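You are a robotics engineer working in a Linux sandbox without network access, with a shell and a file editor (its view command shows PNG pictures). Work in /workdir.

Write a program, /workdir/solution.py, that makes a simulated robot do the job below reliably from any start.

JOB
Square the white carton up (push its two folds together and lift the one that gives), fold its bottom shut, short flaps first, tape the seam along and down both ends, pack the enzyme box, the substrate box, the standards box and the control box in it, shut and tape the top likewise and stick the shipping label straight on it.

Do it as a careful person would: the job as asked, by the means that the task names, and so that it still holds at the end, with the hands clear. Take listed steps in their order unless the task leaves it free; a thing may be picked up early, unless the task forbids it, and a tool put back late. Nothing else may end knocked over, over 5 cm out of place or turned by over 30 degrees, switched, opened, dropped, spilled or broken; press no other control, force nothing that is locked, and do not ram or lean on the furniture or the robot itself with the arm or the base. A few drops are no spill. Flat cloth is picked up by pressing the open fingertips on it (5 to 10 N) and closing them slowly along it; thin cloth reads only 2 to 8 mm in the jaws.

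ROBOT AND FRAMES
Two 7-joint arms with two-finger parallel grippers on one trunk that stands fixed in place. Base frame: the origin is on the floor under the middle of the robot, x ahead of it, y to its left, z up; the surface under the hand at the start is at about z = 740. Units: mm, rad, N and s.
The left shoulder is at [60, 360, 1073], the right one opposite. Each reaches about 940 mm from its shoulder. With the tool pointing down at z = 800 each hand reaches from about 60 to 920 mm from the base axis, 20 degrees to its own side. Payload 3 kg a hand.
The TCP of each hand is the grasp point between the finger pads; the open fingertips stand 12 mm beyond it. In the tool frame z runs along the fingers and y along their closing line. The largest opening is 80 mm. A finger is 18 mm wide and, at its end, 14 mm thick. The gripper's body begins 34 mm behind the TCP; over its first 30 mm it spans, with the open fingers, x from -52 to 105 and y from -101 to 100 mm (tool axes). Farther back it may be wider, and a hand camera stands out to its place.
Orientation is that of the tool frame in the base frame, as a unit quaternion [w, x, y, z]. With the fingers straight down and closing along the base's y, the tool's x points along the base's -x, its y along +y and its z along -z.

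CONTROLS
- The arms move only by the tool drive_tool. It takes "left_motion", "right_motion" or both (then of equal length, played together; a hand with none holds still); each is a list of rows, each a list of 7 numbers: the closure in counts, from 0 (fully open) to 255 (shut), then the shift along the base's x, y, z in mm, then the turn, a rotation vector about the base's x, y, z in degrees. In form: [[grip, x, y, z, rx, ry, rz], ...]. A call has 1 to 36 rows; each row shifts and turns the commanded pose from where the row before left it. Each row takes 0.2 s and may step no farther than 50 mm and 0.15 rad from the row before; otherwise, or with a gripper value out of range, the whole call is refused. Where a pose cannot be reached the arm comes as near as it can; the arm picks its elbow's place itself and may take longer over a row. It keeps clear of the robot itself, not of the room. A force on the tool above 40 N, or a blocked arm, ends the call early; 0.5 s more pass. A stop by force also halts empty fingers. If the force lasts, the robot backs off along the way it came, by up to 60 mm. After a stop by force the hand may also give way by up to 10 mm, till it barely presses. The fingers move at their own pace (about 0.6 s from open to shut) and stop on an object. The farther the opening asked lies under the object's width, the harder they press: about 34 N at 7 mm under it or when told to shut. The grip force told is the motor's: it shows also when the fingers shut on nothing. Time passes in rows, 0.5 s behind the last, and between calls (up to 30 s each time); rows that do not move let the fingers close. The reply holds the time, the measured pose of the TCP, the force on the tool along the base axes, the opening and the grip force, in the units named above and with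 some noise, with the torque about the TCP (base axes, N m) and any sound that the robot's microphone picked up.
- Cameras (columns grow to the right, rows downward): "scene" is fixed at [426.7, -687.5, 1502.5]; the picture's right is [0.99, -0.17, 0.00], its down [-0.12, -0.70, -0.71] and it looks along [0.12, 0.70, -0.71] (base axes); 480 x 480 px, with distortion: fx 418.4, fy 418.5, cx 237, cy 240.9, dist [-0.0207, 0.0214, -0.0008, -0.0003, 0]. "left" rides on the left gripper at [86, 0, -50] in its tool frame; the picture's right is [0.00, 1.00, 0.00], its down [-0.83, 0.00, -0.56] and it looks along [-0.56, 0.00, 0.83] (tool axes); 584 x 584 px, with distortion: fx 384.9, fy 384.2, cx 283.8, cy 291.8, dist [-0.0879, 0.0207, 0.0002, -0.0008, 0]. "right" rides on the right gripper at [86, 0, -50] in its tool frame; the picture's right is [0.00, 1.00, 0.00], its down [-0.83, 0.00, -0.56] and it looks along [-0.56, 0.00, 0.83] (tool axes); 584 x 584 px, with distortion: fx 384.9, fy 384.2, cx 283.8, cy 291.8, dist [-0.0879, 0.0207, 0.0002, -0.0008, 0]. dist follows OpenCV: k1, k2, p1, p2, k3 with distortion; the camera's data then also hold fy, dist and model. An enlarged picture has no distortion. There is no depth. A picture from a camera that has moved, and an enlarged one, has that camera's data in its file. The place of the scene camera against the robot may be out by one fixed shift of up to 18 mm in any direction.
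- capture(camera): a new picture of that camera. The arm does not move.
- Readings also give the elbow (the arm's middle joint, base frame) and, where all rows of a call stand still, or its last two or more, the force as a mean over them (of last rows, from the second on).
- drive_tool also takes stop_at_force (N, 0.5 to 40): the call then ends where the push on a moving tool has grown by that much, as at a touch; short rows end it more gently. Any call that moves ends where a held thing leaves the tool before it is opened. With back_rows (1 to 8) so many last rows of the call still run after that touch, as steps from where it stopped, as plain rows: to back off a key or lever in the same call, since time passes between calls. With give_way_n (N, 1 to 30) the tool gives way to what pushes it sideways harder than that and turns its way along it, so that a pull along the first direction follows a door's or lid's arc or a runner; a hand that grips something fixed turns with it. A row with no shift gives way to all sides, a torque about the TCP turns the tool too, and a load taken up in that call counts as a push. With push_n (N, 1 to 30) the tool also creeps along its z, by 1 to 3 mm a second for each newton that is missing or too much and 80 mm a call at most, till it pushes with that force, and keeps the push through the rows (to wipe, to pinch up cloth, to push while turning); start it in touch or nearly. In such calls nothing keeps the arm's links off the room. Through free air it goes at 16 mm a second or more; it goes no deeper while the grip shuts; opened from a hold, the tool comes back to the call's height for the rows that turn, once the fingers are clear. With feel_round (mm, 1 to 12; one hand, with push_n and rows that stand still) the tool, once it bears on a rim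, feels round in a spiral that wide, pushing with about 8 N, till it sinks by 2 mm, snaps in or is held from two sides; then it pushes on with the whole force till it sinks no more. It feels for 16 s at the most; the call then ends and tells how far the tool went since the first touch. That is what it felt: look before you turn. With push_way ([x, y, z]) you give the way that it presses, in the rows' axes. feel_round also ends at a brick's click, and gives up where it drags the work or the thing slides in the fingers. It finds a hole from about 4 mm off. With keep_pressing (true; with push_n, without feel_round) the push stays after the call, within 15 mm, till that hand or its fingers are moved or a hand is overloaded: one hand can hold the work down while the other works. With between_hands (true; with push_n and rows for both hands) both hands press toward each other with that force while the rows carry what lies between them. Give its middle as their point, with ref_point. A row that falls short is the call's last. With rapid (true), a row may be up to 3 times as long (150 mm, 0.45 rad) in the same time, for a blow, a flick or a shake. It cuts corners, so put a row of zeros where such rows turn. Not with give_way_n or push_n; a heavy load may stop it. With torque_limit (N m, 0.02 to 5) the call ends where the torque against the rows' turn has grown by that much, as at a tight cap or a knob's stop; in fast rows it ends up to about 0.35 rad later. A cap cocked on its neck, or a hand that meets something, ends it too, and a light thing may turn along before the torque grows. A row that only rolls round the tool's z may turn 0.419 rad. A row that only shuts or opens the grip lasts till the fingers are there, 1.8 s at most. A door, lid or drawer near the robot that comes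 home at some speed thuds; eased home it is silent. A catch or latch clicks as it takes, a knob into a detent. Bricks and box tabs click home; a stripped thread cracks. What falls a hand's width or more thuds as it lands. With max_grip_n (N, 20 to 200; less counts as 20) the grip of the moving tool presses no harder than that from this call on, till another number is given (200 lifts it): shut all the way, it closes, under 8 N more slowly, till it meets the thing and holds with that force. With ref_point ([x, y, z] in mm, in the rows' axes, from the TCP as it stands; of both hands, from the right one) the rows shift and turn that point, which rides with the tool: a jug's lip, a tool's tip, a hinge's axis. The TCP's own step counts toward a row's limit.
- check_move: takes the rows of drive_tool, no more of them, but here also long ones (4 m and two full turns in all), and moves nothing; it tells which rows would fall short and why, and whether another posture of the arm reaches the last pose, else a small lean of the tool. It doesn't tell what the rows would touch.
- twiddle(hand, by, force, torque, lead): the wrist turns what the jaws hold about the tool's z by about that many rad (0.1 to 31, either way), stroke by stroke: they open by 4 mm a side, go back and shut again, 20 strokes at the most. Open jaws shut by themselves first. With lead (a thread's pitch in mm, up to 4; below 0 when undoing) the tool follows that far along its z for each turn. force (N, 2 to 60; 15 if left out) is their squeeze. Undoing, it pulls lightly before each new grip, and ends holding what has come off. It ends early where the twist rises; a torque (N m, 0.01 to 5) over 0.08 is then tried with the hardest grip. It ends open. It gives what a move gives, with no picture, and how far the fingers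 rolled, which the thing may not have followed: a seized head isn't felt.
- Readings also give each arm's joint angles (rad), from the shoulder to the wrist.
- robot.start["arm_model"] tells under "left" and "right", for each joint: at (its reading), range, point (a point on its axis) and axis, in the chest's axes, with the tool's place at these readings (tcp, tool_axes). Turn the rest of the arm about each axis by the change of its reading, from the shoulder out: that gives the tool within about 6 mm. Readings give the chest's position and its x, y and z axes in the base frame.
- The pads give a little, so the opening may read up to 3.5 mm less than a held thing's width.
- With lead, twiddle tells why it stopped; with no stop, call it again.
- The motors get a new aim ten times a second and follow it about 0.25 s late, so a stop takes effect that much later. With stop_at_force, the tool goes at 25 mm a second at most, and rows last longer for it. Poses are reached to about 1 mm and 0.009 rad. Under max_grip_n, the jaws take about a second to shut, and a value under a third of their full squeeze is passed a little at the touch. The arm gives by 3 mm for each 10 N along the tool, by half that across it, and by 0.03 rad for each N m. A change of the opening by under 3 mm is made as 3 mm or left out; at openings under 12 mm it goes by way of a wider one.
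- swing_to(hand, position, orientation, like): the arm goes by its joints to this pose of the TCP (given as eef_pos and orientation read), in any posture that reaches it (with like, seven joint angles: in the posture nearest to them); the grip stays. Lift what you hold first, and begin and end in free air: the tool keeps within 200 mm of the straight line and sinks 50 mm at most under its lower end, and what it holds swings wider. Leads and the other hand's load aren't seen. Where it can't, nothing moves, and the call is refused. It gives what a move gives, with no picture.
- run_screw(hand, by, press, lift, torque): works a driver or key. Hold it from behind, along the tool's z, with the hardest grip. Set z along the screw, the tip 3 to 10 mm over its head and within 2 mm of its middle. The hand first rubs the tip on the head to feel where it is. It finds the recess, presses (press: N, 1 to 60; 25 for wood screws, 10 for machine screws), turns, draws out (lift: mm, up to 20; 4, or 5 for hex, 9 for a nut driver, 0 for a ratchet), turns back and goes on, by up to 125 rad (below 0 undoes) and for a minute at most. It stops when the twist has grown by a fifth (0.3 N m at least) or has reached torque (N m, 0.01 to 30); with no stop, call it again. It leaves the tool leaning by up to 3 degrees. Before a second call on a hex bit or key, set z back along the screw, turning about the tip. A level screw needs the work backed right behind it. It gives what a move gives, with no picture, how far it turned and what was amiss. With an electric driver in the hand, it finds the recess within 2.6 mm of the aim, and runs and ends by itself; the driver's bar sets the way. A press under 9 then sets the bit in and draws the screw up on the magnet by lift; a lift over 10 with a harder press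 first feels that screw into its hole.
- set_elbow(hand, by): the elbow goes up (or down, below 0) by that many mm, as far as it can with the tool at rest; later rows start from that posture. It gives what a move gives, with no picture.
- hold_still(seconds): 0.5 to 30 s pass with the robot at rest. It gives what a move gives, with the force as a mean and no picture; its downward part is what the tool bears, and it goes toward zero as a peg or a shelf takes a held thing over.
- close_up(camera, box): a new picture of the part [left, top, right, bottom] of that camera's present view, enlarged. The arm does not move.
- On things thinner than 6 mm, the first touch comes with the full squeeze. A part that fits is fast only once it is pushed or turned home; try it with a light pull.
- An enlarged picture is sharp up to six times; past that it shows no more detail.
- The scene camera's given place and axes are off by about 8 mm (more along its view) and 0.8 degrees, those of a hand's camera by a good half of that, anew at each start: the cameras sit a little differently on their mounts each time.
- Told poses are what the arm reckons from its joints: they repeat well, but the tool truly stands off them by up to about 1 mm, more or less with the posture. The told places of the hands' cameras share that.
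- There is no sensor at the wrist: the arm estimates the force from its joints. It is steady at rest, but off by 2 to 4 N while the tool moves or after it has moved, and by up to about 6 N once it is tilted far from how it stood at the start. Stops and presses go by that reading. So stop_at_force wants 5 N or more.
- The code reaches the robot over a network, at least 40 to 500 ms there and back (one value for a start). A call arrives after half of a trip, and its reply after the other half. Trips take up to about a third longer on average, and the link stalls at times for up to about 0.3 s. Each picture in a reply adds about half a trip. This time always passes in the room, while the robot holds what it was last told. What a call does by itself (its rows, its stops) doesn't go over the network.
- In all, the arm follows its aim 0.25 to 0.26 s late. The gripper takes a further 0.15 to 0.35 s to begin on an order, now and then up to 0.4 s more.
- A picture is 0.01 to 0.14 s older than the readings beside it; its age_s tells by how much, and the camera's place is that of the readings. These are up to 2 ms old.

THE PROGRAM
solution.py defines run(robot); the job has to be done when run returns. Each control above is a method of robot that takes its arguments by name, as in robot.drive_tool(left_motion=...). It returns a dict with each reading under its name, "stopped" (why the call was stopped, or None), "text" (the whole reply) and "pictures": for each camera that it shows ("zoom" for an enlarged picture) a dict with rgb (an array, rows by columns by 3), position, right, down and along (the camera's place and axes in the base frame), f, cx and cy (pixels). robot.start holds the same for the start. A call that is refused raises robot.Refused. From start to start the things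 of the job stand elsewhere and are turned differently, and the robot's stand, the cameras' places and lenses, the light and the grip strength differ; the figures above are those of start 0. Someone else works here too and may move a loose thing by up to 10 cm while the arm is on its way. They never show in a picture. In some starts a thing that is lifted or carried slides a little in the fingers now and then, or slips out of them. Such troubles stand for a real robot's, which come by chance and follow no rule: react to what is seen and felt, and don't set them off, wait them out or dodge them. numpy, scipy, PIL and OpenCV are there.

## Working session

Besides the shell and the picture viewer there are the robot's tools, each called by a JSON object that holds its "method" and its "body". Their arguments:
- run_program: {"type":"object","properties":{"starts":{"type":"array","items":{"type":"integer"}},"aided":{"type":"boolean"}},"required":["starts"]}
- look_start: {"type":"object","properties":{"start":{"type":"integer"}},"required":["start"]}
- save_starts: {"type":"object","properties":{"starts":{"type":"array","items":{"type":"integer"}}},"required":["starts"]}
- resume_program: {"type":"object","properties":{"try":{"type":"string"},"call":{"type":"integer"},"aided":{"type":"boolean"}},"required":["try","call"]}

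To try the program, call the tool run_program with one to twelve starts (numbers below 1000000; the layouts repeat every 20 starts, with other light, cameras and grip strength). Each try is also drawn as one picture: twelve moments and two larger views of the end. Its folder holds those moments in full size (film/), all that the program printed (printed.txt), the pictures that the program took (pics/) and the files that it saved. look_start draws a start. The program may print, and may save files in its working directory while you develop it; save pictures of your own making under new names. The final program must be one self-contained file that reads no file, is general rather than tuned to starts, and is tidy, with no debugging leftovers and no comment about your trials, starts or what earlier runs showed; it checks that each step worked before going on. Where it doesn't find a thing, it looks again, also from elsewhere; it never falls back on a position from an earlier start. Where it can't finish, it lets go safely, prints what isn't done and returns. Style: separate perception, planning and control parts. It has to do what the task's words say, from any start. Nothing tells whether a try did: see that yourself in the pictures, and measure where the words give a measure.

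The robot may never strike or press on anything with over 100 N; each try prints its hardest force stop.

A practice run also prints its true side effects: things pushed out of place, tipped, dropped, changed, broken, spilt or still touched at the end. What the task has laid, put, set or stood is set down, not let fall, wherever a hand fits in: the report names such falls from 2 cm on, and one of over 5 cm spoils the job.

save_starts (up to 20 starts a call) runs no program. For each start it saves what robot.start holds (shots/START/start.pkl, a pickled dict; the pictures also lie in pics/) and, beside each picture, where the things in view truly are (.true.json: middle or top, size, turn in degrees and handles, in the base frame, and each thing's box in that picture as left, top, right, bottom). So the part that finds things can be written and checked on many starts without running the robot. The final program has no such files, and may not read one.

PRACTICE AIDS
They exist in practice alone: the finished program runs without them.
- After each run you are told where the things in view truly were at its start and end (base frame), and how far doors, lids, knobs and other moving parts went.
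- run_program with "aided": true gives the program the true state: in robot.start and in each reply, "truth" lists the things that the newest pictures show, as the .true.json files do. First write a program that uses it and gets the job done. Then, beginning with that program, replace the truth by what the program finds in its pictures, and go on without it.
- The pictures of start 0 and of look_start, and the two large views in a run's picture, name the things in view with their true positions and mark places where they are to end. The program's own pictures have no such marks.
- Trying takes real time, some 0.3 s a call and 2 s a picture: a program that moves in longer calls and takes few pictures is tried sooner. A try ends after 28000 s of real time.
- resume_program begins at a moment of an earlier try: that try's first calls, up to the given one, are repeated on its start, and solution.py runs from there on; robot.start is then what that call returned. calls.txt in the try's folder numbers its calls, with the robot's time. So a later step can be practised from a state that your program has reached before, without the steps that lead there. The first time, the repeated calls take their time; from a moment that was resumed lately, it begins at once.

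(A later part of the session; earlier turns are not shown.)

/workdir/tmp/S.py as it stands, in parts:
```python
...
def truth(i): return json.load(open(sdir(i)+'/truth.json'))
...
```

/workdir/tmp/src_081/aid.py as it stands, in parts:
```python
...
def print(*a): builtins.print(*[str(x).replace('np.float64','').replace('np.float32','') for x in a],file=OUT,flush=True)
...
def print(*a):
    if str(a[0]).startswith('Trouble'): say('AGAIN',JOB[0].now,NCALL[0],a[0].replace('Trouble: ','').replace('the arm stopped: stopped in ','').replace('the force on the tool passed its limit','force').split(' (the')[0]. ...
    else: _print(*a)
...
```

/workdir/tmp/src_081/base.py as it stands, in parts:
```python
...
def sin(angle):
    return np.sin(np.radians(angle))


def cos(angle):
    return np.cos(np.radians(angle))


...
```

{"method": "run_program", "body": {"starts": [28,29,30,31,32,33], "aided": true}}

```text
start 28: the program ran to its end; ended at 1428 s after 546 calls; force stops 0; side effects: none; picture: runs/082_start28/film.png
truly, at the start (base frame, mm): white carton middle [549.0, 169.0, 742.0], turned -88.0 degrees; enzyme box middle [541.0, 351.0, 758.0], turned 47.0 degrees; white carton inside top [504.0, 167.0, 828.0], turned -88.0 degrees; substrate box middle [496.0, 455.0, 759.0], turned 40.0 degrees; standards box middle [762.0, 315.0, 757.0], turned 15.0 degrees; control box middle [636.0, 380.0, 756.0], turned -39.0 degrees; shipping label middle [670.0, -355.0, 815.0], turned -88.0 degrees; white carton back wall middle [555.0, -1.0, 752.0], turned to 178.0 degrees (shut 90.0, open 0.0); white carton back top flap middle [649.0, 3.0, 752.0], turned to 0.0 degrees (shut 90.0, open 0.0); white carton right wall middle [557.0, -36.0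, 745.0], turned to 2.0 degrees (shut 90.0, open 0.0); white carton back bottom flap middle [462.0, -4.0, 752.0], turned to 0.0 degrees (shut 90.0, open 0.0); blue tape gun middle [612.0, -184.0, 769.0], turned -6.0 degrees; white carton right bottom flap middle [467.0, -39.0, 745.0], turned to -0.0 degrees (shut 90.0, open 0.0); white carton front top flap middle [642.0, 173.0, 742.0], turned to 0.0 degrees (shut 90.0, open 0.0); white carton left wall middle [547.0, 204.0, 749.0], turned to 2.0 degrees (shut 90.0, open 0.0); white carton left top flap middle [637.0, 208.0, 749.0], turned to 0.0 degrees (shut 90.0, open 0.0)
truly, at the end (base frame, mm): white carton middle [536.0, 151.0, 792.0], turned -1.0 degrees; shipping label middle [536.0, 106.0, 845.0], turned -90.0 degrees; label feeder middle [696.0, -354.0, 777.0], turned -88.0 degrees; white carton front top flap middle [535.0, 107.0, 843.0], turned to 90.2 degrees (shut 90.0, open 0.0); blue tape gun middle [614.0, -184.0, 769.0], turned -6.0 degrees; white carton left top flap middle [458.0, 67.0, 839.0], turned to 89.9 degrees (shut 90.0, open 0.0)
truly, parts that move: white carton back wall turns from 90 (shut) to 0 (open) degrees: 178 at the start, 45 to 178 on the way, 91.8 at the end; white carton back top flap turns from 90 (shut) to 0 (open) degrees: 0 at the start, -86.1 to 90.3 on the way, 90 at the end; white carton right wall turns from 90 (shut) to 0 (open) degrees: 2 at the start, 2 to 135 on the way, 88.2 at the end; white carton back bottom flap turns from 90 (shut) to 0 (open) degrees: 0 at the start, -85.7 to 90.3 on the way, 90.1 at the end; white carton right bottom flap turns from 90 (shut) to 0 (open) degrees: -0 at the start, -0 to 151.2 on the way, 89.8 at the end; white carton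 front top flap turns from 90 (shut) to 0 (open) degrees: 0 at the start, -86.6 to 90.3 on the way, 90.2 at the end; white carton left wall turns from 90 (shut) to 0 (open) degrees: 2 at the start, 2 to 135 on the way, 88.2 at the end; white carton left top flap turns from 90 (shut) to 0 (open) degrees: 0 at the start, -36.3 to 121.5 on the way, 89.9 at the end
  off 314 substrate find_box {'y': 5.3}
AGAIN control 382 the control box isn't in the carton.
  off 398 control find_box {'yaw': -2.9}
label [ -0.3  41.7 105. ] 1.1 [844.0, 845.0]

start 29: the program ran to its end; ended at 1256 s after 544 calls; force stops 0; side effects: none; picture: runs/082_start29/film.png
truly, at the start (base frame, mm): white carton middle [646.0, 157.0, 742.0], turned -67.0 degrees; enzyme box middle [451.0, 365.0, 758.0], turned -97.0 degrees; white carton inside top [605.0, 140.0, 828.0], turned -67.0 degrees; substrate box middle [609.0, 388.0, 759.0], turned -102.0 degrees; standards box middle [735.0, 458.0, 757.0], turned 29.0 degrees; control box middle [833.0, 395.0, 756.0], turned 38.0 degrees; shipping label middle [749.0, -435.0, 815.0], turned -99.0 degrees; white carton back bottom flap middle [626.0, -36.0, 752.0], turned to 0.0 degrees (shut 90.0, open 0.0); blue tape gun middle [655.0, -243.0, 769.0], turned 6.0 degrees; white carton back wall middle [712.0, 1.0, 752.0], turned to 178.0 degrees (shut 90.0, open 0.0); white carton front bottom flap middle [560.0, 121.0, 742.0], turned to 0.0 degrees (shut 90.0, open 0.0); white carton left bottom flap middle [550.0, 155.0, 749.0], turned to 0.0 degrees (shut 90.0, open 0.0); white carton back top flap middle [799.0, 37.0, 752.0], turned to 0.0 degrees (shut 90.0, open 0.0); white carton left wall middle [633.0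, 190.0, 749.0], turned to 2.0 degrees (shut 90.0, open 0.0); white carton left top flap middle [716.0, 224.0, 749.0], turned to 0.0 degrees (shut 90.0, open 0.0)
truly, at the end (base frame, mm): white carton middle [535.0, 149.0, 792.0], turned 0.0 degrees; shipping label middle [542.0, 105.0, 845.0], turned -89.0 degrees; white carton front top flap middle [536.0, 106.0, 843.0], turned to 90.2 degrees (shut 90.0, open 0.0); blue tape gun middle [657.0, -242.0, 769.0], turned 6.0 degrees; label feeder middle [775.0, -439.0, 777.0], turned -99.0 degrees; white carton left top flap middle [459.0, 63.0, 839.0], turned to 90.0 degrees (shut 90.0, open 0.0)
truly, parts that move: white carton back bottom flap turns from 90 (shut) to 0 (open) degrees: 0 at the start, -85.9 to 90.3 on the way, 90 at the end; white carton back wall turns from 90 (shut) to 0 (open) degrees: 178 at the start, 45 to 178 on the way, 91.2 at the end; white carton front bottom flap turns from 90 (shut) to 0 (open) degrees: 0 at the start, -85.4 to 90.3 on the way, 90 at the end; white carton left bottom flap turns from 90 (shut) to 0 (open) degrees: 0 at the start, 0 to 153.1 on the way, 89.7 at the end; white carton back top flap turns from 90 (shut) to 0 (open) degrees: 0 at the start, -87.4 to 90.3 on the way, 90.1 at the end; white carton left wall turns from 90 (shut) to 0 (open) degrees: 2 at the start, 2 to 135 on the way, 88.8 at the end; white carton left top flap turns from 90 (shut) to 0 (open) degrees: 0 at the start, -36.7 to 121.5 on the way, 90 at the end; white carton front top flap turns from 90 (shut) to 0 (open) degrees: 0 at the start, -86.7 to 90.3 on the way, 90.2 at the end
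label [  5.   42.5 105. ] 0.8 [844.0, 845.0]

start 30: the program ran to its end; ended at 702 s after 256 calls; force stops 0; side effects: none; picture: runs/082_start30/film.png
truly, at the start (base frame, mm): white carton middle [598.0, 99.0, 742.0], turned -123.0 degrees; enzyme box middle [416.0, 235.0, 758.0], turned -26.0 degrees; white carton inside top [561.0, 123.0, 828.0], turned -123.0 degrees; substrate box middle [618.0, 332.0, 759.0], turned 88.0 degrees; standards box middle [431.0, 455.0, 757.0], turned 113.0 degrees; control box middle [763.0, 226.0, 756.0], turned -139.0 degrees; shipping label middle [659.0, -445.0, 815.0], turned -92.0 degrees; white carton back wall middle [505.0, -43.0, 752.0], turned to 178.0 degrees (shut 90.0, open 0.0); white carton back bottom flap middle [427.0, 8.0, 752.0], turned to 0.0 degrees (shut 90.0, open 0.0); white carton back top flap middle [583.0, -95.0, 752.0], turned to 0.0 degrees (shut 90.0, open 0.0); white carton front bottom flap middle [520.0, 150.0, 742.0], turned to 0.0 degrees (shut 90.0, open 0.0); white carton left wall middle [618.0, 128.0, 749.0], turned to 2.0 degrees (shut 90.0, open 0.0); white carton front top flap middle [677.0, 47.0, 742.0], turned to 0.0 degrees (shut 90.0, open 0.0); white carton left bottom flap middle [542.0, 177.0, 749.0], turned to 0.0 degrees (shut 90.0, open 0.0); white carton left top flap middle [693.0, 79.0, 749.0], turned to 0.0 degrees (shut 90.0, open 0.0); blue tape gun middle [606.0, -280.0, 769.0], turned -8.0 degrees
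truly, at the end (base frame, mm): white carton middle [612.0, -138.0, 876.0], turned 125.0 degrees; enzyme box middle [486.0, 546.0, 758.0], turned 100.0 degrees; white carton inside top [541.0, -187.0, 921.0], turned 125.0 degrees; substrate box middle [654.0, 548.0, 759.0], turned 100.0 degrees; standards box middle [403.0, 547.0, 757.0], turned 99.0 degrees; control box middle [570.0, 547.0, 756.0], turned -80.0 degrees; white carton front bottom flap middle [588.0, -154.0, 959.0], turned to 42.6 degrees (shut 90.0, open 0.0); white carton back bottom flap middle [500.0, -220.0, 953.0], turned to 53.5 degrees (shut 90.0, open 0.0); white carton right bottom flap middle [497.0, -124.0, 923.0], turned to 90.5 degrees (shut 90.0, open 0.0); white carton left bottom flap middle [586.0, -254.0, 922.0], turned to 91.1 degrees (shut 90.0, open 0.0); white carton right wall middle [472.0, -89.0, 876.0], turned to 91.2 degrees (shut 90.0, open 0.0); white carton back wall middle [471.0, -240.0, 876.0], turned to 88.8 degrees (shut 90.0, open 0.0); white carton left wall middle [611.0, -289.0, 876.0], turned to 91.2 degrees (shut 90.0, open 0.0); white carton right top flap middle [472.0, -89.0, 787.0], turned to 0.0 degrees (shut 90.0, open 0.0); white carton front top flap middle [611.0, -138.0, 783.0], turned to 0.6 degrees (shut 90.0, open 0.0); white carton back top flap middle [471.0, -240.0, 783.0], turned to -0.5 degrees (shut 90.0, open 0.0)
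truly, parts that move: white carton back wall turns from 90 (shut) to 0 (open) degrees: 178 at the start, 45 to 178 on the way, 88.8 at the end; white carton back bottom flap turns from 90 (shut) to 0 (open) degrees: 0 at the start, -85.9 to 90.7 on the way, 53.5 at the end; white carton back top flap turns from 90 (shut) to 0 (open) degrees: 0 at the start, -1.5 to 1.6 on the way, -0.5 at the end; white carton front bottom flap turns from 90 (shut) to 0 (open) degrees: 0 at the start, -86.3 to 90.3 on the way, 42.6 at the end; white carton left wall turns from 90 (shut) to 0 (open) degrees: 2 at the start, 2 to 135 on the way, 91.2 at the end; white carton front top flap turns from 90 (shut) to 0 (open) degrees: 0 at the start, -0.5 to 2.9 on the way, 0.6 at the end; white carton left bottom flap turns from 90 (shut) to 0 (open) degrees: 0 at the start, 0 to 151.2 on the way, 91.1 at the end; white carton left top flap turns from 90 (shut) to 0 (open) degrees: 0 at the start, 0 to 0 on the way, -0 at the end
AGAIN tape1 205 row 6 (right hand): the held thing left the tool
AGAIN tape1 216 the carton isn't to be seen.
AGAIN tape1 229 the carton isn't to be seen.
AGAIN tape1 242 the carton isn't to be seen.
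AGAIN tape1 255 the carton isn't to be seen.
FAILED tape1

start 31: the program ran to its end; ended at 2049 s after 827 calls; force stops 9, the hardest at 40 N; side effects: ship label feed is still touched; kit carton back top is still touched; kit carton front top is still touched; picture: runs/082_start31/film.png
truly, at the start (base frame, mm): white carton middle [497.0, 91.0, 742.0], turned -73.0 degrees; enzyme box middle [717.0, 404.0, 758.0], turned -110.0 degrees; white carton inside top [454.0, 77.0, 828.0], turned -73.0 degrees; substrate box middle [519.0, 288.0, 759.0], turned -109.0 degrees; standards box middle [783.0, 32.0, 757.0], turned 63.0 degrees; control box middle [619.0, 346.0, 756.0], turned -110.0 degrees; shipping label middle [518.0, -415.0, 815.0], turned -84.0 degrees; white carton back top flap middle [637.0, -44.0, 752.0], turned to 0.0 degrees (shut 90.0, open 0.0); white carton left top flap middle [572.0, 151.0, 749.0], turned to 0.0 degrees (shut 90.0, open 0.0); blue tape gun middle [554.0, -255.0, 769.0], turned -1.0 degrees; white carton back wall middle [547.0, -72.0, 752.0], turned to 178.0 degrees (shut 90.0, open 0.0); white carton front top flap middle [587.0, 118.0, 742.0], turned to 0.0 degrees (shut 90.0, open 0.0); white carton left wall middle [487.0, 124.0, 749.0], turned to 2.0 degrees (shut 90.0, open 0.0); leaflet middle [948.0, 21.0, 873.0], turned -87.0 degrees; white carton right bottom flap middle [472.0, -132.0, 745.0], turned to -0.0 degrees (shut 90.0, open 0.0); white carton back bottom flap middle [458.0, -99.0, 752.0], turned to 0.0 degrees (shut 90.0, open 0.0)
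truly, at the end (base frame, mm): white carton middle [519.0, 152.0, 792.0], turned -1.0 degrees; shipping label middle [518.0, -415.0, 815.0], turned -84.0 degrees; white carton left top flap middle [443.0, 67.0, 839.0], turned to 90.0 degrees (shut 90.0, open 0.0); white carton left wall middle [399.0, 66.0, 792.0], turned to 88.1 degrees (shut 90.0, open 0.0); white carton front top flap middle [519.0, 109.0, 843.0], turned to 90.3 degrees (shut 90.0, open 0.0); white carton back top flap middle [524.0, 22.0, 843.0], turned to 90.3 degrees (shut 90.0, open 0.0); blue tape gun middle [574.0, -287.0, 769.0], turned 13.0 degrees; label feeder middle [544.0, -412.0, 777.0], turned -84.0 degrees; white carton back wall middle [523.0, -22.0, 792.0], turned to 91.9 degrees (shut 90.0, open 0.0); white carton right top flap middle [600.0, 63.0, 838.0], turned to 91.1 degrees (shut 90.0, open 0.0); white carton right wall middle [643.0, 64.0, 792.0], turned to 88.1 degrees (shut 90.0, open 0.0)
truly, parts that move: white carton back top flap turns from 90 (shut) to 0 (open) degrees: 0 at the start, -86.8 to 90.3 on the way, 90.3 at the end; white carton left top flap turns from 90 (shut) to 0 (open) degrees: 0 at the start, -36.3 to 120.6 on the way, 90 at the end; white carton back wall turns from 90 (shut) to 0 (open) degrees: 178 at the start, 45 to 178 on the way, 91.9 at the end; white carton front top flap turns from 90 (shut) to 0 (open) degrees: 0 at the start, -86.1 to 90.3 on the way, 90.3 at the end; white carton left wall turns from 90 (shut) to 0 (open) degrees: 2 at the start, 2 to 135 on the way, 88.1 at the end; white carton right bottom flap turns from 90 (shut) to 0 (open) degrees: -0 at the start, -0 to 152 on the way, 89.7 at the end; white carton back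 bottom flap turns from 90 (shut) to 0 (open) degrees: 0 at the start, -86 to 90.3 on the way, 90 at the end; white carton left bottom flap turns from 90 (shut) to 0 (open) degrees: 0 at the start, 0 to 151.3 on the way, 89.8 at the end
AGAIN tape1 210 row 31 (right hand): force at 40 N
AGAIN tape1 254 row 6 (right hand): force at 40 N
AGAIN tape1 328 row 31 (right hand): force at 40 N
AGAIN tape1 353 row 6 (right hand): force at 40 N
AGAIN tape2 672 row 6 (right hand): force at 40 N
AGAIN tape2 742 row 31 (right hand): force at 40 N
AGAIN tape2 772 row 7 (right hand): force at 40 N
AGAIN tape2 800 row 7 (right hand): force at 40 N
AGAIN tape2 826 row 7 (right hand): force at 40 N
FAILED tape2

start 32: the program ran to its end; ended at 1532 s after 672 calls; force stops 2, the hardest at 40 N; side effects: none; picture: runs/082_start32/film.png
truly, at the start (base frame, mm): white carton middle [581.0, 90.0, 742.0], turned -93.0 degrees; enzyme box middle [472.0, 345.0, 758.0], turned 0.0 degrees; white carton inside top [537.0, 92.0, 828.0], turned -93.0 degrees; substrate box middle [620.0, 319.0, 759.0], turned 176.0 degrees; standards box middle [734.0, 297.0, 757.0], turned 45.0 degrees; control box middle [543.0, 499.0, 756.0], turned -172.0 degrees; shipping label middle [581.0, -517.0, 815.0], turned -72.0 degrees; white carton back bottom flap middle [478.0, -75.0, 752.0], turned to 0.0 degrees (shut 90.0, open 0.0); white carton right bottom flap middle [480.0, -110.0, 745.0], turned to -0.0 degrees (shut 90.0, open 0.0); white carton back wall middle [572.0, -80.0, 752.0], turned to 178.0 degrees (shut 90.0, open 0.0); white carton right wall middle [570.0, -115.0, 745.0], turned to 2.0 degrees (shut 90.0, open 0.0); white carton left bottom flap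 middle [494.0, 130.0, 749.0], turned to 0.0 degrees (shut 90.0, open 0.0); white carton front bottom flap middle [488.0, 95.0, 742.0], turned to 0.0 degrees (shut 90.0, open 0.0); white carton back top flap middle [666.0, -85.0, 752.0], turned to 0.0 degrees (shut 90.0, open 0.0); white carton left wall middle [583.0, 125.0, 749.0], turned to 2.0 degrees (shut 90.0, open 0.0); white carton right top flap middle [660.0, -120.0, 745.0], turned to -0.0 degrees (shut 90.0, open 0.0)
truly, at the end (base frame, mm): white carton middle [453.0, 78.0, 792.0], turned 77.0 degrees; shipping label middle [497.0, 73.0, 845.0], turned -14.0 degrees; label feeder middle [606.0, -508.0, 777.0], turned -72.0 degrees; blue tape gun middle [667.0, -338.0, 769.0], turned 0.0 degrees; white carton right top flap middle [557.0, 137.0, 839.0], turned to 90.4 degrees (shut 90.0, open 0.0); white carton right wall middle [566.0, 179.0, 792.0], turned to 88.6 degrees (shut 90.0, open 0.0); white carton front top flap middle [495.0, 68.0, 843.0], turned to 90.2 degrees (shut 90.0, open 0.0)
truly, parts that move: white carton back bottom flap turns from 90 (shut) to 0 (open) degrees: 0 at the start, -86.1 to 90.3 on the way, 90.1 at the end; white carton right bottom flap turns from 90 (shut) to 0 (open) degrees: -0 at the start, -0 to 150.5 on the way, 89.7 at the end; white carton back wall turns from 90 (shut) to 0 (open) degrees: 178 at the start, 45 to 178 on the way, 91.4 at the end; white carton right wall turns from 90 (shut) to 0 (open) degrees: 2 at the start, 2 to 135 on the way, 88.6 at the end; white carton left bottom flap turns from 90 (shut) to 0 (open) degrees: 0 at the start, 0 to 151.9 on the way, 89.7 at the end; white carton front bottom flap turns from 90 (shut) to 0 (open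) degrees: 0 at the start, -85.8 to 90.3 on the way, 90 at the end; white carton back top flap turns from 90 (shut) to 0 (open) degrees: 0 at the start, -86 to 90.3 on the way, 90 at the end; white carton left wall turns from 90 (shut) to 0 (open) degrees: 2 at the start, 2 to 135 on the way, 88.6 at the end
AGAIN park 54 the standards box isn't in the fingers.
AGAIN substrate 318 row 7 (left hand): the held thing left the tool
  off 374 substrate find_box {'yaw': 4.3}
AGAIN standards 411 row 8 (left hand): the force on the tool changed by as much as was asked
AGAIN turn 595 row 7 (right hand): force at 40 N
AGAIN label 634 row 1 (left hand): force at 40 N
label [  4.2  42.1 105. ] -1.2 [844.0, 845.0]

start 33: the program crashed; ended at 1091 s after 490 calls; force stops 2, the hardest at 40 N; side effects: none; picture: runs/082_start33/film.png
truly, at the start (base frame, mm): white carton middle [447.0, 215.0, 742.0], turned -95.0 degrees; enzyme box middle [634.0, 376.0, 758.0], turned -49.0 degrees; white carton inside top [402.0, 219.0, 828.0], turned -95.0 degrees; substrate box middle [379.0, 421.0, 759.0], turned -101.0 degrees; standards box middle [532.0, 445.0, 757.0], turned 119.0 degrees; control box middle [671.0, 238.0, 756.0], turned 163.0 degrees; shipping label middle [523.0, -329.0, 815.0], turned -88.0 degrees; white carton back top flap middle [527.0, 39.0, 752.0], turned to 0.0 degrees (shut 90.0, open 0.0); white carton right top flap middle [520.0, 4.0, 745.0], turned to -0.0 degrees (shut 90.0, open 0.0); blue tape gun middle [568.0, -162.0, 769.0], turned -8.0 degrees; white carton back wall middle [434.0, 46.0, 752.0], turned to 178.0 degrees (shut 90.0, open 0.0); white carton right wall middle [431.0, 11.0, 745.0], turned to 2.0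 degrees (shut 90.0, open 0.0); white carton left bottom flap middle [360.0, 258.0, 749.0], turned to 0.0 degrees (shut 90.0, open 0.0); white carton left wall middle [450.0, 250.0, 749.0], turned to 2.0 degrees (shut 90.0, open 0.0); white carton front top flap middle [540.0, 208.0, 742.0], turned to 0.0 degrees (shut 90.0, open 0.0); leaflet middle [887.0, 128.0, 873.0], turned -87.0 degrees
truly, at the end (base frame, mm): white carton middle [514.0, 161.0, 792.0], turned -1.0 degrees; control box middle [387.0, 613.0, 756.0], turned -81.0 degrees; shipping label middle [523.0, -330.0, 815.0], turned -89.0 degrees; label feeder middle [549.0, -329.0, 777.0], turned -89.0 degrees; blue tape gun middle [570.0, -162.0, 769.0], turned -8.0 degrees; white carton front top flap middle [514.0, 191.0, 874.0], turned to -44.3 degrees (shut 90.0, open 0.0)
truly, parts that move: white carton back top flap turns from 90 (shut) to 0 (open) degrees: 0 at the start, -87.1 to 2.6 on the way, -44.2 at the end; white carton right top flap turns from 90 (shut) to 0 (open) degrees: -0 at the start, -0.3 to -0 on the way, -0.3 at the end; white carton back wall turns from 90 (shut) to 0 (open) degrees: 178 at the start, 45 to 178 on the way, 92.3 at the end; white carton right wall turns from 90 (shut) to 0 (open) degrees: 2 at the start, 2 to 135 on the way, 87.7 at the end; white carton left bottom flap turns from 90 (shut) to 0 (open) degrees: 0 at the start, 0 to 152.6 on the way, 89.9 at the end; white carton left wall turns from 90 (shut) to 0 (open) degrees: 2 at the start, 2 to 135 on the way, 87.7 at the end; white carton front top flap turns from 90 (shut) to 0 (open) degrees: 0 at the start, -87 to 1.2 on the way, -44.3 at the end; white carton left top flap turns from 90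 (shut) to 0 (open) degrees: 0 at the start, -36.6 to 0 on the way, -36.4 at the end
AGAIN tape1 197 row 31 (right hand): force at 40 N
AGAIN tape1 201 row 7 (right hand): the held thing left the tool
  off 210 tape1 find_carton {'left': -15.2, 'right': -13.6}
AGAIN tape1 232 row 7 (right hand): force at 40 N
  off 240 tape1 find_carton {'left': -15.2}
  off 373 enzyme find_box {'yaw': -2.7}
AGAIN control 467 the control box isn't in the fingers.
Traceback (most recent call last):
  File "solution.py", line 2226, in run
    if not j.attempt(f): say('FAILED',n); return
           ~~~~~~~~~^^^
  File "solution.py", line 2102, in attempt
    step()
    ~~~~^^
  File "solution.py", line 2004, in pack
    self.put_in(name)
    ~~~~~~~~~~~^^^^^^
  File "solution.py", line 1972, in put_in
    arms, carton, box = self.arms, self.carton, self.ready_box(name)
                                                ~~~~~~~~~~~~~~^^^^^^
  File "solution.py", line 1576, in ready_box
    self.park_boxes()
    ~~~~~~~~~~~~~~~^^
  File "solution.py", line 1546, in park_boxes
    while move := next_parking_move(self.workplace, self.boxes):
                  ~~~~~~~~~~~~~~~~~^^^^^^^^^^^^^^^^^^^^^^^^^^^^
  File "solution.py", line 869, in next_parking_move
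    free = [slot for slot in workplace.slots if room_for(name, slot, boxes) > 4]
                                                ~~~~~~~~^^^^^^^^^^^^^^^^^^^
  File "solution.py", line 854, in room_for
    return min(footprint_gap(place, half_sizes, box)
ValueError: min() iterable argument is empty
```

```bash
cd /workdir; ./p 082_start30 | sed -n '/^tape1/,$p' | cut -c1-220; echo; ./p 082_start31 | sed -n '/^tape1/,/^flip/p' | cut -c1-220 | head -60
```

```text
tape1 139 429.2
  141 touching l[0 1 7]w42.8q0.5,-0.0,0.2,2.5,-0.4,0.5,1.0 r[4 0 1]w79.9q1.0,0.4,-0.8,1.5,0.5,1.5,-2.1 
  145 held -6.0 l[ 1  1 16]w42.8q0.5,-0.0,0.2,2.5,-0.4,0.5,1.0 r[3 0 1]w79.9q1.0,0.4,-0.8,1.5,0.5,1.5,-2.1 
  147 carton  519.2 56.9 -0.4 187.0 90.0 90.0 90.0 91.2 -0.7  s0.66  
  151 gun  605.2 -279.7 -8.6 plate  s0.00 {'plate': (0.85)} 
  155 raised l[ 0  0 16]w43.1q0.5,-0.0,0.2,2.5,-0.4,0.5,1.0 r[ 0 -1 -5]w21.8q-0.0,0.6,-0.3,2.1,1.5,2.2,0.4 
  158 free l[ 0  0 16]w43.3q0.5,-0.0,0.2,2.5,-0.4,0.5,1.0 r[ 0 -1 -4]w21.8q0.3,0.7,-0.0,1.6,2.1,1.6,0.8 
  159 up l[-1  0 16]w43.3q0.5,-0.0,0.2,2.5,-0.4,0.5,1.0 r[ 3  0 -4]w22.7q0.3,0.6,-0.0,1.7,2.1,1.6,0.7 
  160 edge l[ 0  0 15]w43.3q0.5,-0.0,0.2,2.5,-0.4,0.5,1.0 r[-1 -1 -3]w21.8q0.4,0.5,-0.0,1.8,2.1,1.6,0.8 rip1
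  170 top 7 l[ 0  0 15]w43.3q0.5,-0.0,0.2,2.5,-0.4,0.5,1.0 r[ 0 -3  5]w21.8q0.3,0.6,-0.0,1.7,2.1,1.5,1.0 
  171 top l[ 1  0 15]w43.3q0.5,-0.0,0.2,2.5,-0.4,0.5,1.0 r[0 0 7]w21.8q0.3,0.4,0.0,1.9,2.1,1.5,0.9 
  heard 174 snap, rip
  174 end l[ 2  0 -1]w43.5q0.4,-0.4,-0.2,2.9,-0.3,0.5,0.4 r[-2 -1  0]w21.8q0.4,0.0,0.1,2.5,2.2,1.5,0.7 rip1
  181 round l[-2  0 12]w79.5q0.7,0.3,-0.1,2.0,0.1,0.8,0.5 r[ 0 -1 -2]w21.8q0.5,-0.0,0.3,2.9,2.1,1.5,-1.1 
  STOP 205 stopped in row 6 (right hand): the held thing left the tool; the commanded pose is now the [ 583.   57. 1079.] [ 559. -290.  951.]
AGAIN tape1 205 row 6 (right hand): the held thing left the tool
  205  l[1 0 0]w79.5q0.7,0.2,-0.1,1.8,0.0,1.1,0.5 r[-2 -3  1]w0.0q0.0,0.7,-0.3,2.0,1.3,2.1,0.3 
  heard 209 thud
  heard 210 thud, thud
  unseen 213 find_carton the carton isn't to be seen 0.11
  unseen 216 find_carton the carton isn't to be seen 0.14
AGAIN tape1 216 the carton isn't to be seen.
  216  l[2 0 0]w79.5q0.7,-0.5,-0.3,2.2,-0.1,1.4,-0.5 r[1 1 0]w79.8q0.4,-0.1,0.0,1.9,0.1,1.3,-1.3 
  unseen 226 find_carton the carton isn't to be seen 0.12
  unseen 229 find_carton the carton isn't to be seen 0.12
AGAIN tape1 229 the carton isn't to be seen.
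  229  l[0 0 0]w79.5q0.8,-0.5,-0.3,2.2,-0.1,1.4,-0.4 r[-1  0  0]w79.8q0.2,-0.1,0.2,1.9,0.1,1.3,-1.3 
  unseen 239 find_carton the carton isn't to be seen 0.06
  unseen 242 find_carton the carton isn't to be seen 0.15
AGAIN tape1 242 the carton isn't to be seen.
  242  l[ 1  0 -1]w79.5q0.8,-0.5,-0.3,2.2,-0.1,1.4,-0.4 r[-1  3  3]w79.8q0.1,-0.1,0.3,1.9,0.1,1.3,-1.3 
  unseen 252 find_carton the carton isn't to be seen 0.06
  unseen 255 find_carton the carton isn't to be seen 0.13
AGAIN tape1 255 the carton isn't to be seen.
  255  l[1 0 0]w79.5q0.9,-0.5,-0.4,2.2,-0.2,1.4,-0.4 r[0 1 0]w79.8q-0.1,-0.2,0.4,1.9,0.2,1.3,-1.3 
FAILED tape1

tape1 151 415.3
  153 touching l[0 0 8]w43.3q0.5,-0.0,0.2,2.6,-0.4,0.4,1.0 r[ 0 -2 -1]w80.2q0.9,0.3,-0.7,1.6,0.5,1.4,-2.0 
  157 held -6.0 l[-2  2 16]w42.9q0.5,-0.0,0.2,2.6,-0.4,0.4,1.0 r[ 0 -2 -1]w80.2q0.9,0.3,-0.7,1.6,0.5,1.4,-2.0 
  159 carton  519.5 63.2 -0.5 187.0 90.0 90.0 90.6 90.5 -1.3  s0.72  
  163 gun  553.4 -255.2 -0.8 plate  s0.00 {'plate': (0.85)} 
  167 raised l[-1  2 15]w43.3q0.5,-0.0,0.2,2.6,-0.4,0.4,1.0 r[-2 -2 -8]w22.0q0.0,0.6,-0.3,2.3,1.5,2.2,0.3 
  170 free l[-1  1 15]w43.3q0.5,-0.0,0.2,2.6,-0.4,0.4,1.0 r[-1 -1 -6]w22.0q0.4,0.7,-0.1,1.6,2.1,1.6,0.8 
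  171 up l[-3  2 16]w43.3q0.5,-0.0,0.2,2.6,-0.4,0.4,1.0 r[ 5 -2 -9]w22.4q0.4,0.6,-0.1,1.7,2.1,1.6,0.8 
  172 edge l[-2  1 15]w43.3q0.5,-0.0,0.2,2.6,-0.4,0.4,1.0 r[ 0 -2 -9]w22.0q0.4,0.5,-0.1,1.7,2.1,1.6,0.8 
  180 top 9 l[-2  2 15]w43.3q0.5,-0.0,0.2,2.6,-0.4,0.4,1.0 r[ 0 -2  1]w22.0q0.4,0.6,-0.0,1.7,2.1,1.5,1.0 rip1
  181 top l[-1  2 15]w43.3q0.5,-0.0,0.2,2.6,-0.4,0.4,1.0 r[ 0 -2  1]w22.0q0.4,0.4,-0.0,1.9,2.1,1.5,0.9 rip2
  heard 184 snap, rip
  184 end l[-1  1  0]w43.7q0.3,-0.4,-0.2,2.9,-0.3,0.5,0.4 r[ 0 -2 -9]w22.0q0.5,0.0,0.0,2.5,2.2,1.5,0.7 rip1
  heard 187 snap
  191 round l[-6  1 14]w79.8q0.7,0.3,-0.2,2.0,0.1,0.8,0.5 r[-2 -2 -5]w22.0q0.6,-0.0,0.3,2.8,2.1,1.5,-1.1 
  198 wall -132 l[ 0  0 12]w79.8q0.7,0.3,-0.2,2.0,0.1,0.8,0.5 r[-9 -3 -6]w22.0q0.6,-0.0,0.3,2.8,2.0,1.5,-1.1 rip1
  199 near wall l[ 2  0 12]w79.8q0.7,0.3,-0.2,2.0,0.1,0.8,0.5 r[-10  -2  -5]w22.0q0.5,0.1,0.3,2.8,2.0,1.5,-1.2 
  heard 202 snap
  202 cut 41 l[ 1  1 12]w79.8q0.7,0.3,-0.2,2.0,0.1,0.8,0.5 r[-4 -3 -8]w22.0q0.5,-0.0,0.2,2.7,2.1,1.6,-0.4 
  STOP 210 stopped in row 31 (right hand): the force on the tool passed its limit at 40 N (the readin [585. 263. 995.] [ 508. -273.  788.]
AGAIN tape1 210 row 31 (right hand): force at 40 N
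  210  l[-1  0  0]w79.8q0.5,0.1,-0.3,2.2,0.0,0.9,0.2 r[ 0 -3 -3]w22.0q0.7,0.5,-0.5,2.2,0.4,0.9,-0.1 
  heard 217 thud
  219 carton  519.8 63.1 0.0 187.0 90.0 89.6 90.6 90.5 -1.1  s0.67  
  225 gun  641.4 -225.9 35.4 plate  s0.00 {'plate': (0.87)} 
  227 gun  641.4 -225.9 35.1 plate  s0.00 {'plate': (0.85)} 
  240 gun  566.8 -258.0 10.2 plate  s0.00 {'plate': (0.86)} 
  242 touching l[ 0 -1  4]w42.6q0.5,-0.0,0.2,2.5,-0.4,0.4,1.0 r[ 0 -2  2]w80.2q0.4,0.0,-0.3,2.2,0.1,1.3,0.2 
  246 held -6.0 l[-1  1 17]w42.6q0.5,-0.0,0.2,2.5,-0.4,0.4,1.0 r[-1 -2  2]w80.2q0.4,0.0,-0.3,2.2,0.1,1.3,0.2 
  248 carton  521.2 62.4 -0.3 187.0 90.0 90.0 90.6 90.5 -1.1  s0.66  
  252 gun  566.9 -258.0 10.1 plate  s0.00 {'plate': (0.85)} 
  STOP 254 stopped in row 6 (right hand): the force on the tool passed its limit at 40 N (the reading [448.  62. 943.] [ 525. -284.  788.]
AGAIN tape1 254 row 6 (right hand): force at 40 N
  254  l[-2  1  3]w42.6q0.5,-0.0,0.2,2.5,-0.4,0.4,1.0 r[-1 -1  1]w60.0q0.2,0.5,-0.1,2.2,0.0,0.8,-0.0 
  262 carton  520.5 61.9 0.0 187.0 90.0 89.6 90.6 90.5 -1.7  s0.67  
  268 gun  567.0 -258.1 10.2 plate  s0.00 {'plate': (0.85)} 
  270 touching l[-1  0  3]w42.6q0.4,-0.0,0.2,2.5,-0.4,0.5,1.0 r[-2 -1  2]w80.2q0.1,0.1,0.1,2.1,-0.0,1.3,-0.0 
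  274 held -6.0 l[-4  2 16]w42.6q0.4,-0.0,0.2,2.5,-0.4,0.4,1.0 r[-1 -1  2]w80.2q0.1,0.1,0.1,2.1,-0.0,1.3,-0.0 
  276 carton  520.8 61.7 -0.1 187.0 90.0 90.0 90.6 90.5 -1.7  s0.66  
  280 gun  566.7 -258.0 10.2 plate  s0.00 {'plate': (0.85)} 
  284 raised l[-2  0 15]w42.6q0.4,-0.0,0.2,2.5,-0.4,0.4,1.0 r[-1 -2 -8]w22.0q-0.7,0.6,0.4,2.3,1.3,1.8,0.4 
  287 free l[-2  1 15]w42.6q0.4,-0.0,0.2,2.5,-0.4,0.4,1.0 r[ 0 -3 -7]w22.0q-0.1,0.8,0.6,1.6,1.7,1.3,0.7 
  288 up l[-3  1 16]w42.6q0.4,-0.0,0.2,2.5,-0.4,0.4,1.0 r[ 3 -2 -8]w22.4q-0.2,0.7,0.6,1.7,1.8,1.3,0.7 rip2
  289 edge l[-3  1 16]w42.6q0.4,-0.0,0.2,2.5,-0.4,0.4,1.0 r[-1 -3 -9]w22.0q-0.2,0.6,0.6,1.7,1.8,1.3,0.7 rip1
  298 top 8 l[-2  1 15]w42.6q0.4,-0.0,0.2,2.5,-0.4,0.4,1.0 r[-1 -3  2]w22.0q-0.1,0.7,0.6,1.6,1.8,1.2,0.9 
  299 top l[-2  1 15]w42.6q0.4,-0.0,0.2,2.5,-0.4,0.4,1.0 r[ 1 -2  3]w22.0q-0.2,0.5,0.7,1.9,1.9,1.3,0.8 rip2
  302 end l[ 0  0 -1]w42.6q0.3,-0.4,-0.2,2.9,-0.3,0.5,0.4 r[ 0 -3 -8]w22.0q-0.3,0.1,0.8,2.4,2.2,1.5,0.6 rip4
  309 round l[-4  2 14]w79.8q0.6,0.3,-0.1,2.0,0.0,0.8,0.5 r[-1 -2 -5]w22.0q-0.5,-0.1,1.3,2.8,2.1,1.6,-1.1 
  316 wall -132 l[ 1  2 11]w79.8q0.6,0.3,-0.1,2.0,0.0,0.8,0.5 r[-8 -4 -7]w22.0q-0.5,-0.1,1.4,2.8,2.1,1.5,-1.1 rip1
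  317 near wall l[ 1  2 12]w79.8q0.6,0.3,-0.1,2.0,0.0,0.8,0.5 r[-6 -3 -4]w22.0q-0.4,0.3,1.2,2.8,1.9,1.3,-1.3 rip2
  heard 320 snap
  320 cut 41 l[ 0  2 13]w79.8q0.6,0.3,-0.1,2.0,0.0,0.8,0.5 r[-2 -2 -8]w22.0q-0.7,-0.1,1.3,2.7,2.1,1.7,-0.3 
  STOP 328 stopped in row 31 (right hand): the force on the tool passed its limit at 40 N (the readin [585. 262. 994.] [ 508. -273.  788.]
AGAIN tape1 328 row 31 (right hand): force at 40 N
  328  l[ 0  0 -1]w79.8q0.4,0.1,-0.2,2.2,0.0,0.9,0.2 r[ 0 -1 -2]w22.0q-0.1,0.5,0.3,2.3,-0.1,0.8,0.3 
  heard 335 thud
  337 carton  521.2 61.4 0.2 187.0 90.0 89.6 90.6 90.5 -1.8  s0.65  
  343 gun  523.5 -181.8 52.9 plate  s0.00 {'plate': (0.89)} 
  345 gun  523.5 -182.1 53.1 plate  s0.00 {'plate': (0.84)} 
  STOP 353 stopped in row 6 (right hand): the force on the tool passed its limit at 40 N (the reading [ 479.  432. 1080.] [ 546. -160.  806.]
```

```bash
cd /workdir && ./p 082_start33 | sed -n '/^tape1/,/^flip/p' | cut -c1-220 | head -40; ls runs/082_start31/pics | grep scene;  ls runs/082_start30/pics | grep scene; ls runs/082_start33/pics | grep scene
```

```text
tape1 139 354.9
  141 touching l[-3  0 11]w44.8q0.5,-0.1,0.2,2.6,-0.3,0.4,1.0 r[ 0 -1  0]w79.9q1.0,0.4,-0.7,1.5,0.5,1.5,-2.0 
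  144 held -4.5 l[-5  0 18]w44.8q0.5,-0.1,0.2,2.6,-0.4,0.4,1.0 r[ 0 -1  0]w79.9q1.0,0.4,-0.7,1.5,0.5,1.5,-2.0 
  146 carton  515.5 68.8 0.1 187.0 90.0 90.0 88.5 90.9 -0.5  s0.64  
  150 gun  566.5 -162.0 -8.0 plate  s0.00 {'plate': (0.85)} 
  154 raised l[ 0  2 16]w45.1q0.5,-0.1,0.2,2.6,-0.3,0.4,1.0 r[ 0 -5 -1]w21.8q0.1,0.5,-0.2,2.3,1.7,2.0,0.4 
  157 free l[-1  2 17]w45.1q0.5,-0.1,0.2,2.6,-0.3,0.4,1.0 r[ 0 -5 -2]w21.8q0.4,0.7,-0.0,1.6,2.1,1.6,0.8 
  158 up l[-3  2 17]w45.1q0.5,-0.1,0.2,2.6,-0.3,0.4,1.0 r[ 5 -4 -3]w22.6q0.4,0.6,-0.0,1.7,2.1,1.6,0.8 rip2
  159 edge l[-2  2 15]w45.1q0.5,-0.1,0.2,2.6,-0.3,0.4,1.0 r[ 0 -5 -3]w21.8q0.4,0.5,-0.0,1.7,2.1,1.6,0.8 rip1
  167 top 9 l[-1  2 15]w45.1q0.5,-0.1,0.2,2.6,-0.3,0.4,1.0 r[ 1 -4  7]w21.8q0.3,0.6,0.0,1.6,2.1,1.5,1.0 
  168 top l[-1  1 14]w45.1q0.5,-0.1,0.2,2.6,-0.3,0.4,1.0 r[ 2 -4  7]w21.8q0.4,0.4,0.0,1.9,2.1,1.5,0.9 rip2
  171 end l[-1 -2  1]w45.5q0.3,-0.4,-0.2,2.9,-0.3,0.5,0.4 r[ 1 -3 -1]w21.8q0.4,0.1,0.1,2.4,2.2,1.5,0.7 rip4
  178 round l[-3  0 15]w79.9q0.6,0.3,-0.1,2.0,0.0,0.8,0.5 r[ 1 -4 -1]w21.8q0.5,-0.0,0.3,2.8,2.1,1.5,-1.1 
  183 wall -134 l[-1 -1 14]w79.9q0.6,0.3,-0.1,2.0,0.0,0.8,0.5 r[-6 -3  0]w21.8q0.5,-0.0,0.3,2.8,2.0,1.5,-1.1 rip1
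  184 near wall l[-1  0 15]w79.9q0.6,0.3,-0.1,2.0,0.0,0.8,0.5 r[-5 -4  0]w21.8q0.5,0.1,0.3,2.8,2.0,1.5,-1.2 rip2
  heard 189 snap
  189 cut 35 l[-1  0 15]w79.9q0.6,0.3,-0.1,2.0,0.0,0.8,0.5 r[-2 -3 -1]w21.8q0.4,-0.0,0.2,2.7,2.1,1.7,-0.2 
  STOP 197 stopped in row 31 (right hand): the force on the tool passed its limit at 40 N (the readin [578. 270. 994.] [ 521. -172.  785.]
AGAIN tape1 197 row 31 (right hand): force at 40 N
  197  l[-2  0 -1]w79.9q0.4,0.0,-0.2,2.2,0.0,0.9,0.2 r[ 0 -1  0]w21.8q0.8,0.6,-0.4,2.1,0.5,0.9,0.1 
  heard 201 thud
  STOP 201 stopped in row 7 (right hand): the held thing left the tool; the commanded pose is now the [ 578.  270. 1075.] [ 521. -174. 1018.]
AGAIN tape1 201 row 7 (right hand): the held thing left the tool
  201  l[ 0 -1 -2]w79.9q0.4,-0.1,-0.2,2.1,-0.0,1.1,0.2 r[ 0 -3  0]w0.0q0.8,0.1,-0.5,2.1,0.2,1.3,0.4 
  210 carton  516.6 66.4 -0.1 187.0 75.1 76.7 88.5 90.9 -0.5  s0.64  {'left': -15.2, 'right': -13.6}
  off 210 tape1 find_carton {'left': -15.2, 'right': -13.6}
  216 gun  537.2 -179.1 -13.8 plate  s0.00 {'plate': (0.84)} 
  218 gun  537.2 -179.3 -13.8 plate  s0.00 {'plate': (0.84)} 
  220 touching l[-2  1  7]w44.0q0.4,-0.1,0.2,2.6,-0.3,0.4,1.0 r[ 0 -2  0]w79.5q0.6,-0.0,-0.2,2.2,0.2,1.2,0.5 
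  224 held -6.0 l[-4  2 19]w44.0q0.4,-0.1,0.2,2.6,-0.3,0.4,1.0 r[ 0 -2  0]w79.5q0.6,-0.0,-0.2,2.2,0.2,1.2,0.5 
  226 carton  515.7 67.3 0.1 187.0 90.0 90.0 88.5 90.9 -0.5  s0.57  
  230 gun  537.6 -179.4 -13.8 plate  s0.00 {'plate': (0.85)} 
  STOP 232 stopped in row 7 (right hand): the force on the tool passed its limit at 40 N (the reading [444.  65. 943.] [ 490. -186.  786.]
AGAIN tape1 232 row 7 (right hand): force at 40 N
  232  l[-2  2  1]w44.0q0.4,-0.1,0.2,2.6,-0.3,0.4,1.0 r[0 0 1]w59.6q0.3,0.4,0.0,2.3,0.3,0.7,0.4 
  240 carton  516.0 65.6 -0.3 187.0 75.1 89.9 88.5 90.9 -0.9  s0.61  {'left': -15.2}
  off 240 tape1 find_carton {'left': -15.2}
  246 gun  537.4 -179.7 -13.9 plate  s0.00 {'plate': (0.85)} 
  248 touching l[-2  1  5]w44.4q0.4,-0.1,0.3,2.6,-0.3,0.4,1.0 r[-1 -2  0]w79.5q0.2,0.0,0.1,2.2,0.2,1.2,0.5 
  251 held -4.5 l[-5  2 15]w44.4q0.4,-0.1,0.3,2.6,-0.3,0.4,1.0 r[-1 -2  0]w79.5q0.2,0.0,0.1,2.2,0.2,1.2,0.5 
000_scene.json
000_scene.png
252_scene.json
252_scene.png
298_scene.json
298_scene.png
376_scene.json
376_scene.png
402_scene.json
402_scene.png
733_scene.json
733_scene.png
804_scene.json
804_scene.png
834_scene.json
834_scene.png
862_scene.json
862_scene.png
888_scene.json
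888_scene.png
000_scene.json
000_scene.png
248_scene.json
248_scene.png
259_scene.json
259_scene.png
272_scene.json
272_scene.png
285_scene.json
285_scene.png
298_scene.json
298_scene.png
000_scene.json
000_scene.png
236_scene.json
236_scene.png
240_scene.json
240_scene.png
273_scene.json
273_scene.png
520_scene.json
520_scene.png
```

```bash
cd /workdir && sed -n '178,206p' runs/082_start30/calls.txt | cut -c1-200; ls runs/082_start30/film; python3 - <<'E'
import json,glob,numpy as np
for i in range(20):
    T=json.load(open(glob.glob(f'/workdir/runs/03[012]_start{i}/truth.json')[0]))
    g=T['blue tape gun']; f=T['label feeder']; a=np.radians(g['yaw']); R=np.array([[np.cos(a),np.sin(a)],[-np.sin(a),np.cos(a)]])
    d=R@(np.array(f['centre'][:2])-g['centre'][:2])
    print(i,g['centre'],g['yaw'],d.round(),f['yaw']+90-g['yaw'],f.get('size'),f.get('foot_top_z'))
E
```

```text
178 540.1 s drive_tool
179 542.7 s drive_tool
180 545.1 s drive_tool
181 547.1 s drive_tool
182 548.3 s drive_tool
183 549.5 s drive_tool
184 550.8 s drive_tool
185 552.0 s drive_tool
186 553.3 s drive_tool
187 554.5 s drive_tool
188 555.8 s drive_tool
189 557.0 s drive_tool
190 558.3 s drive_tool
191 559.5 s drive_tool
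192 560.7 s drive_tool
193 562.1 s drive_tool
194 563.4 s drive_tool
195 564.6 s drive_tool
196 565.9 s drive_tool
197 567.1 s drive_tool
198 568.3 s drive_tool
199 569.5 s drive_tool
200 570.7 s drive_tool
201 572.6 s drive_tool
202 575.2 s hold_still
203 579.4 s drive_tool
204 581.4 s drive_tool
205 583.4 s drive_tool
206 584.0 s capture
00_0s.png
01_22s.png
02_62s.png
03_102s.png
04_131s.png
05_170s.png
06_227s.png
07_301s.png
08_373s.png
09_517s.png
10_612s.png
11_702s.png
0 [679.0, -194.0, 769.0] 1.0 [ -93. -197.] 22.0 [120.0, 118.0, 75.0] [740.0, 815.0]
1 [486.0, -157.0, 769.0] -5.0 [ 120. -174.] 17.0 [120.0, 118.0, 75.0] [740.0, 815.0]
2 [643.0, -131.0, 769.0] -3.0 [  53. -191.] -19.0 [120.0, 118.0, 75.0] [740.0, 815.0]
3 [567.0, -292.0, 769.0] 1.0 [-140. -201.] 0.0 [120.0, 118.0, 75.0] [740.0, 815.0]
4 [590.0, -286.0, 769.0] 7.0 [  95. -220.] -29.0 [120.0, 118.0, 75.0] [740.0, 815.0]
5 [436.0, -294.0, 769.0] 8.0 [  12. -192.] 17.0 [120.0, 118.0, 75.0] [740.0, 815.0]
6 [540.0, -142.0, 769.0] -6.0 [ 138. -175.] 30.0 [120.0, 118.0, 75.0] [740.0, 815.0]
7 [482.0, -205.0, 769.0] 6.0 [ -45. -209.] -28.0 [120.0, 118.0, 75.0] [740.0, 815.0]
8 [612.0, -184.0, 769.0] -6.0 [ 101. -160.] 8.0 [120.0, 118.0, 75.0] [740.0, 815.0]
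9 [655.0, -243.0, 769.0] 6.0 [  99. -207.] -15.0 [120.0, 118.0, 75.0] [740.0, 815.0]
10 [606.0, -280.0, 769.0] -8.0 [ 101. -152.] 6.0 [120.0, 118.0, 75.0] [740.0, 815.0]
11 [554.0, -256.0, 769.0] -1.0 [  -7. -156.] 7.0 [120.0, 118.0, 75.0] [740.0, 815.0]
12 [664.0, -334.0, 769.0] 0.0 [ -58. -174.] 18.0 [120.0, 118.0, 75.0] [740.0, 815.0]
13 [568.0, -162.0, 769.0] -8.0 [   4. -168.] 10.0 [120.0, 118.0, 75.0] [740.0, 815.0]
14 [558.0, -215.0, 769.0] 0.0 [  43. -155.] 0.0 [120.0, 118.0, 75.0] [740.0, 815.0]
15 [509.0, -315.0, 769.0] 0.0 [  42. -155.] 0.0 [120.0, 118.0, 75.0] [740.0, 815.0]
16 [610.0, -289.0, 769.0] 1.0 [-177. -212.] -35.0 [120.0, 118.0, 75.0] [740.0, 815.0]
17 [622.0, -318.0, 769.0] -3.0 [ -60. -181.] 2.0 [120.0, 118.0, 75.0] [740.0, 815.0]
18 [575.0, -188.0, 769.0] -15.0 [  20. -209.] 41.0 [120.0, 118.0, 75.0] [740.0, 815.0]
19 [557.0, -201.0, 769.0] 3.0 [ -28. -191.] -42.0 [120.0, 118.0, 75.0] [740.0, 815.0]
```

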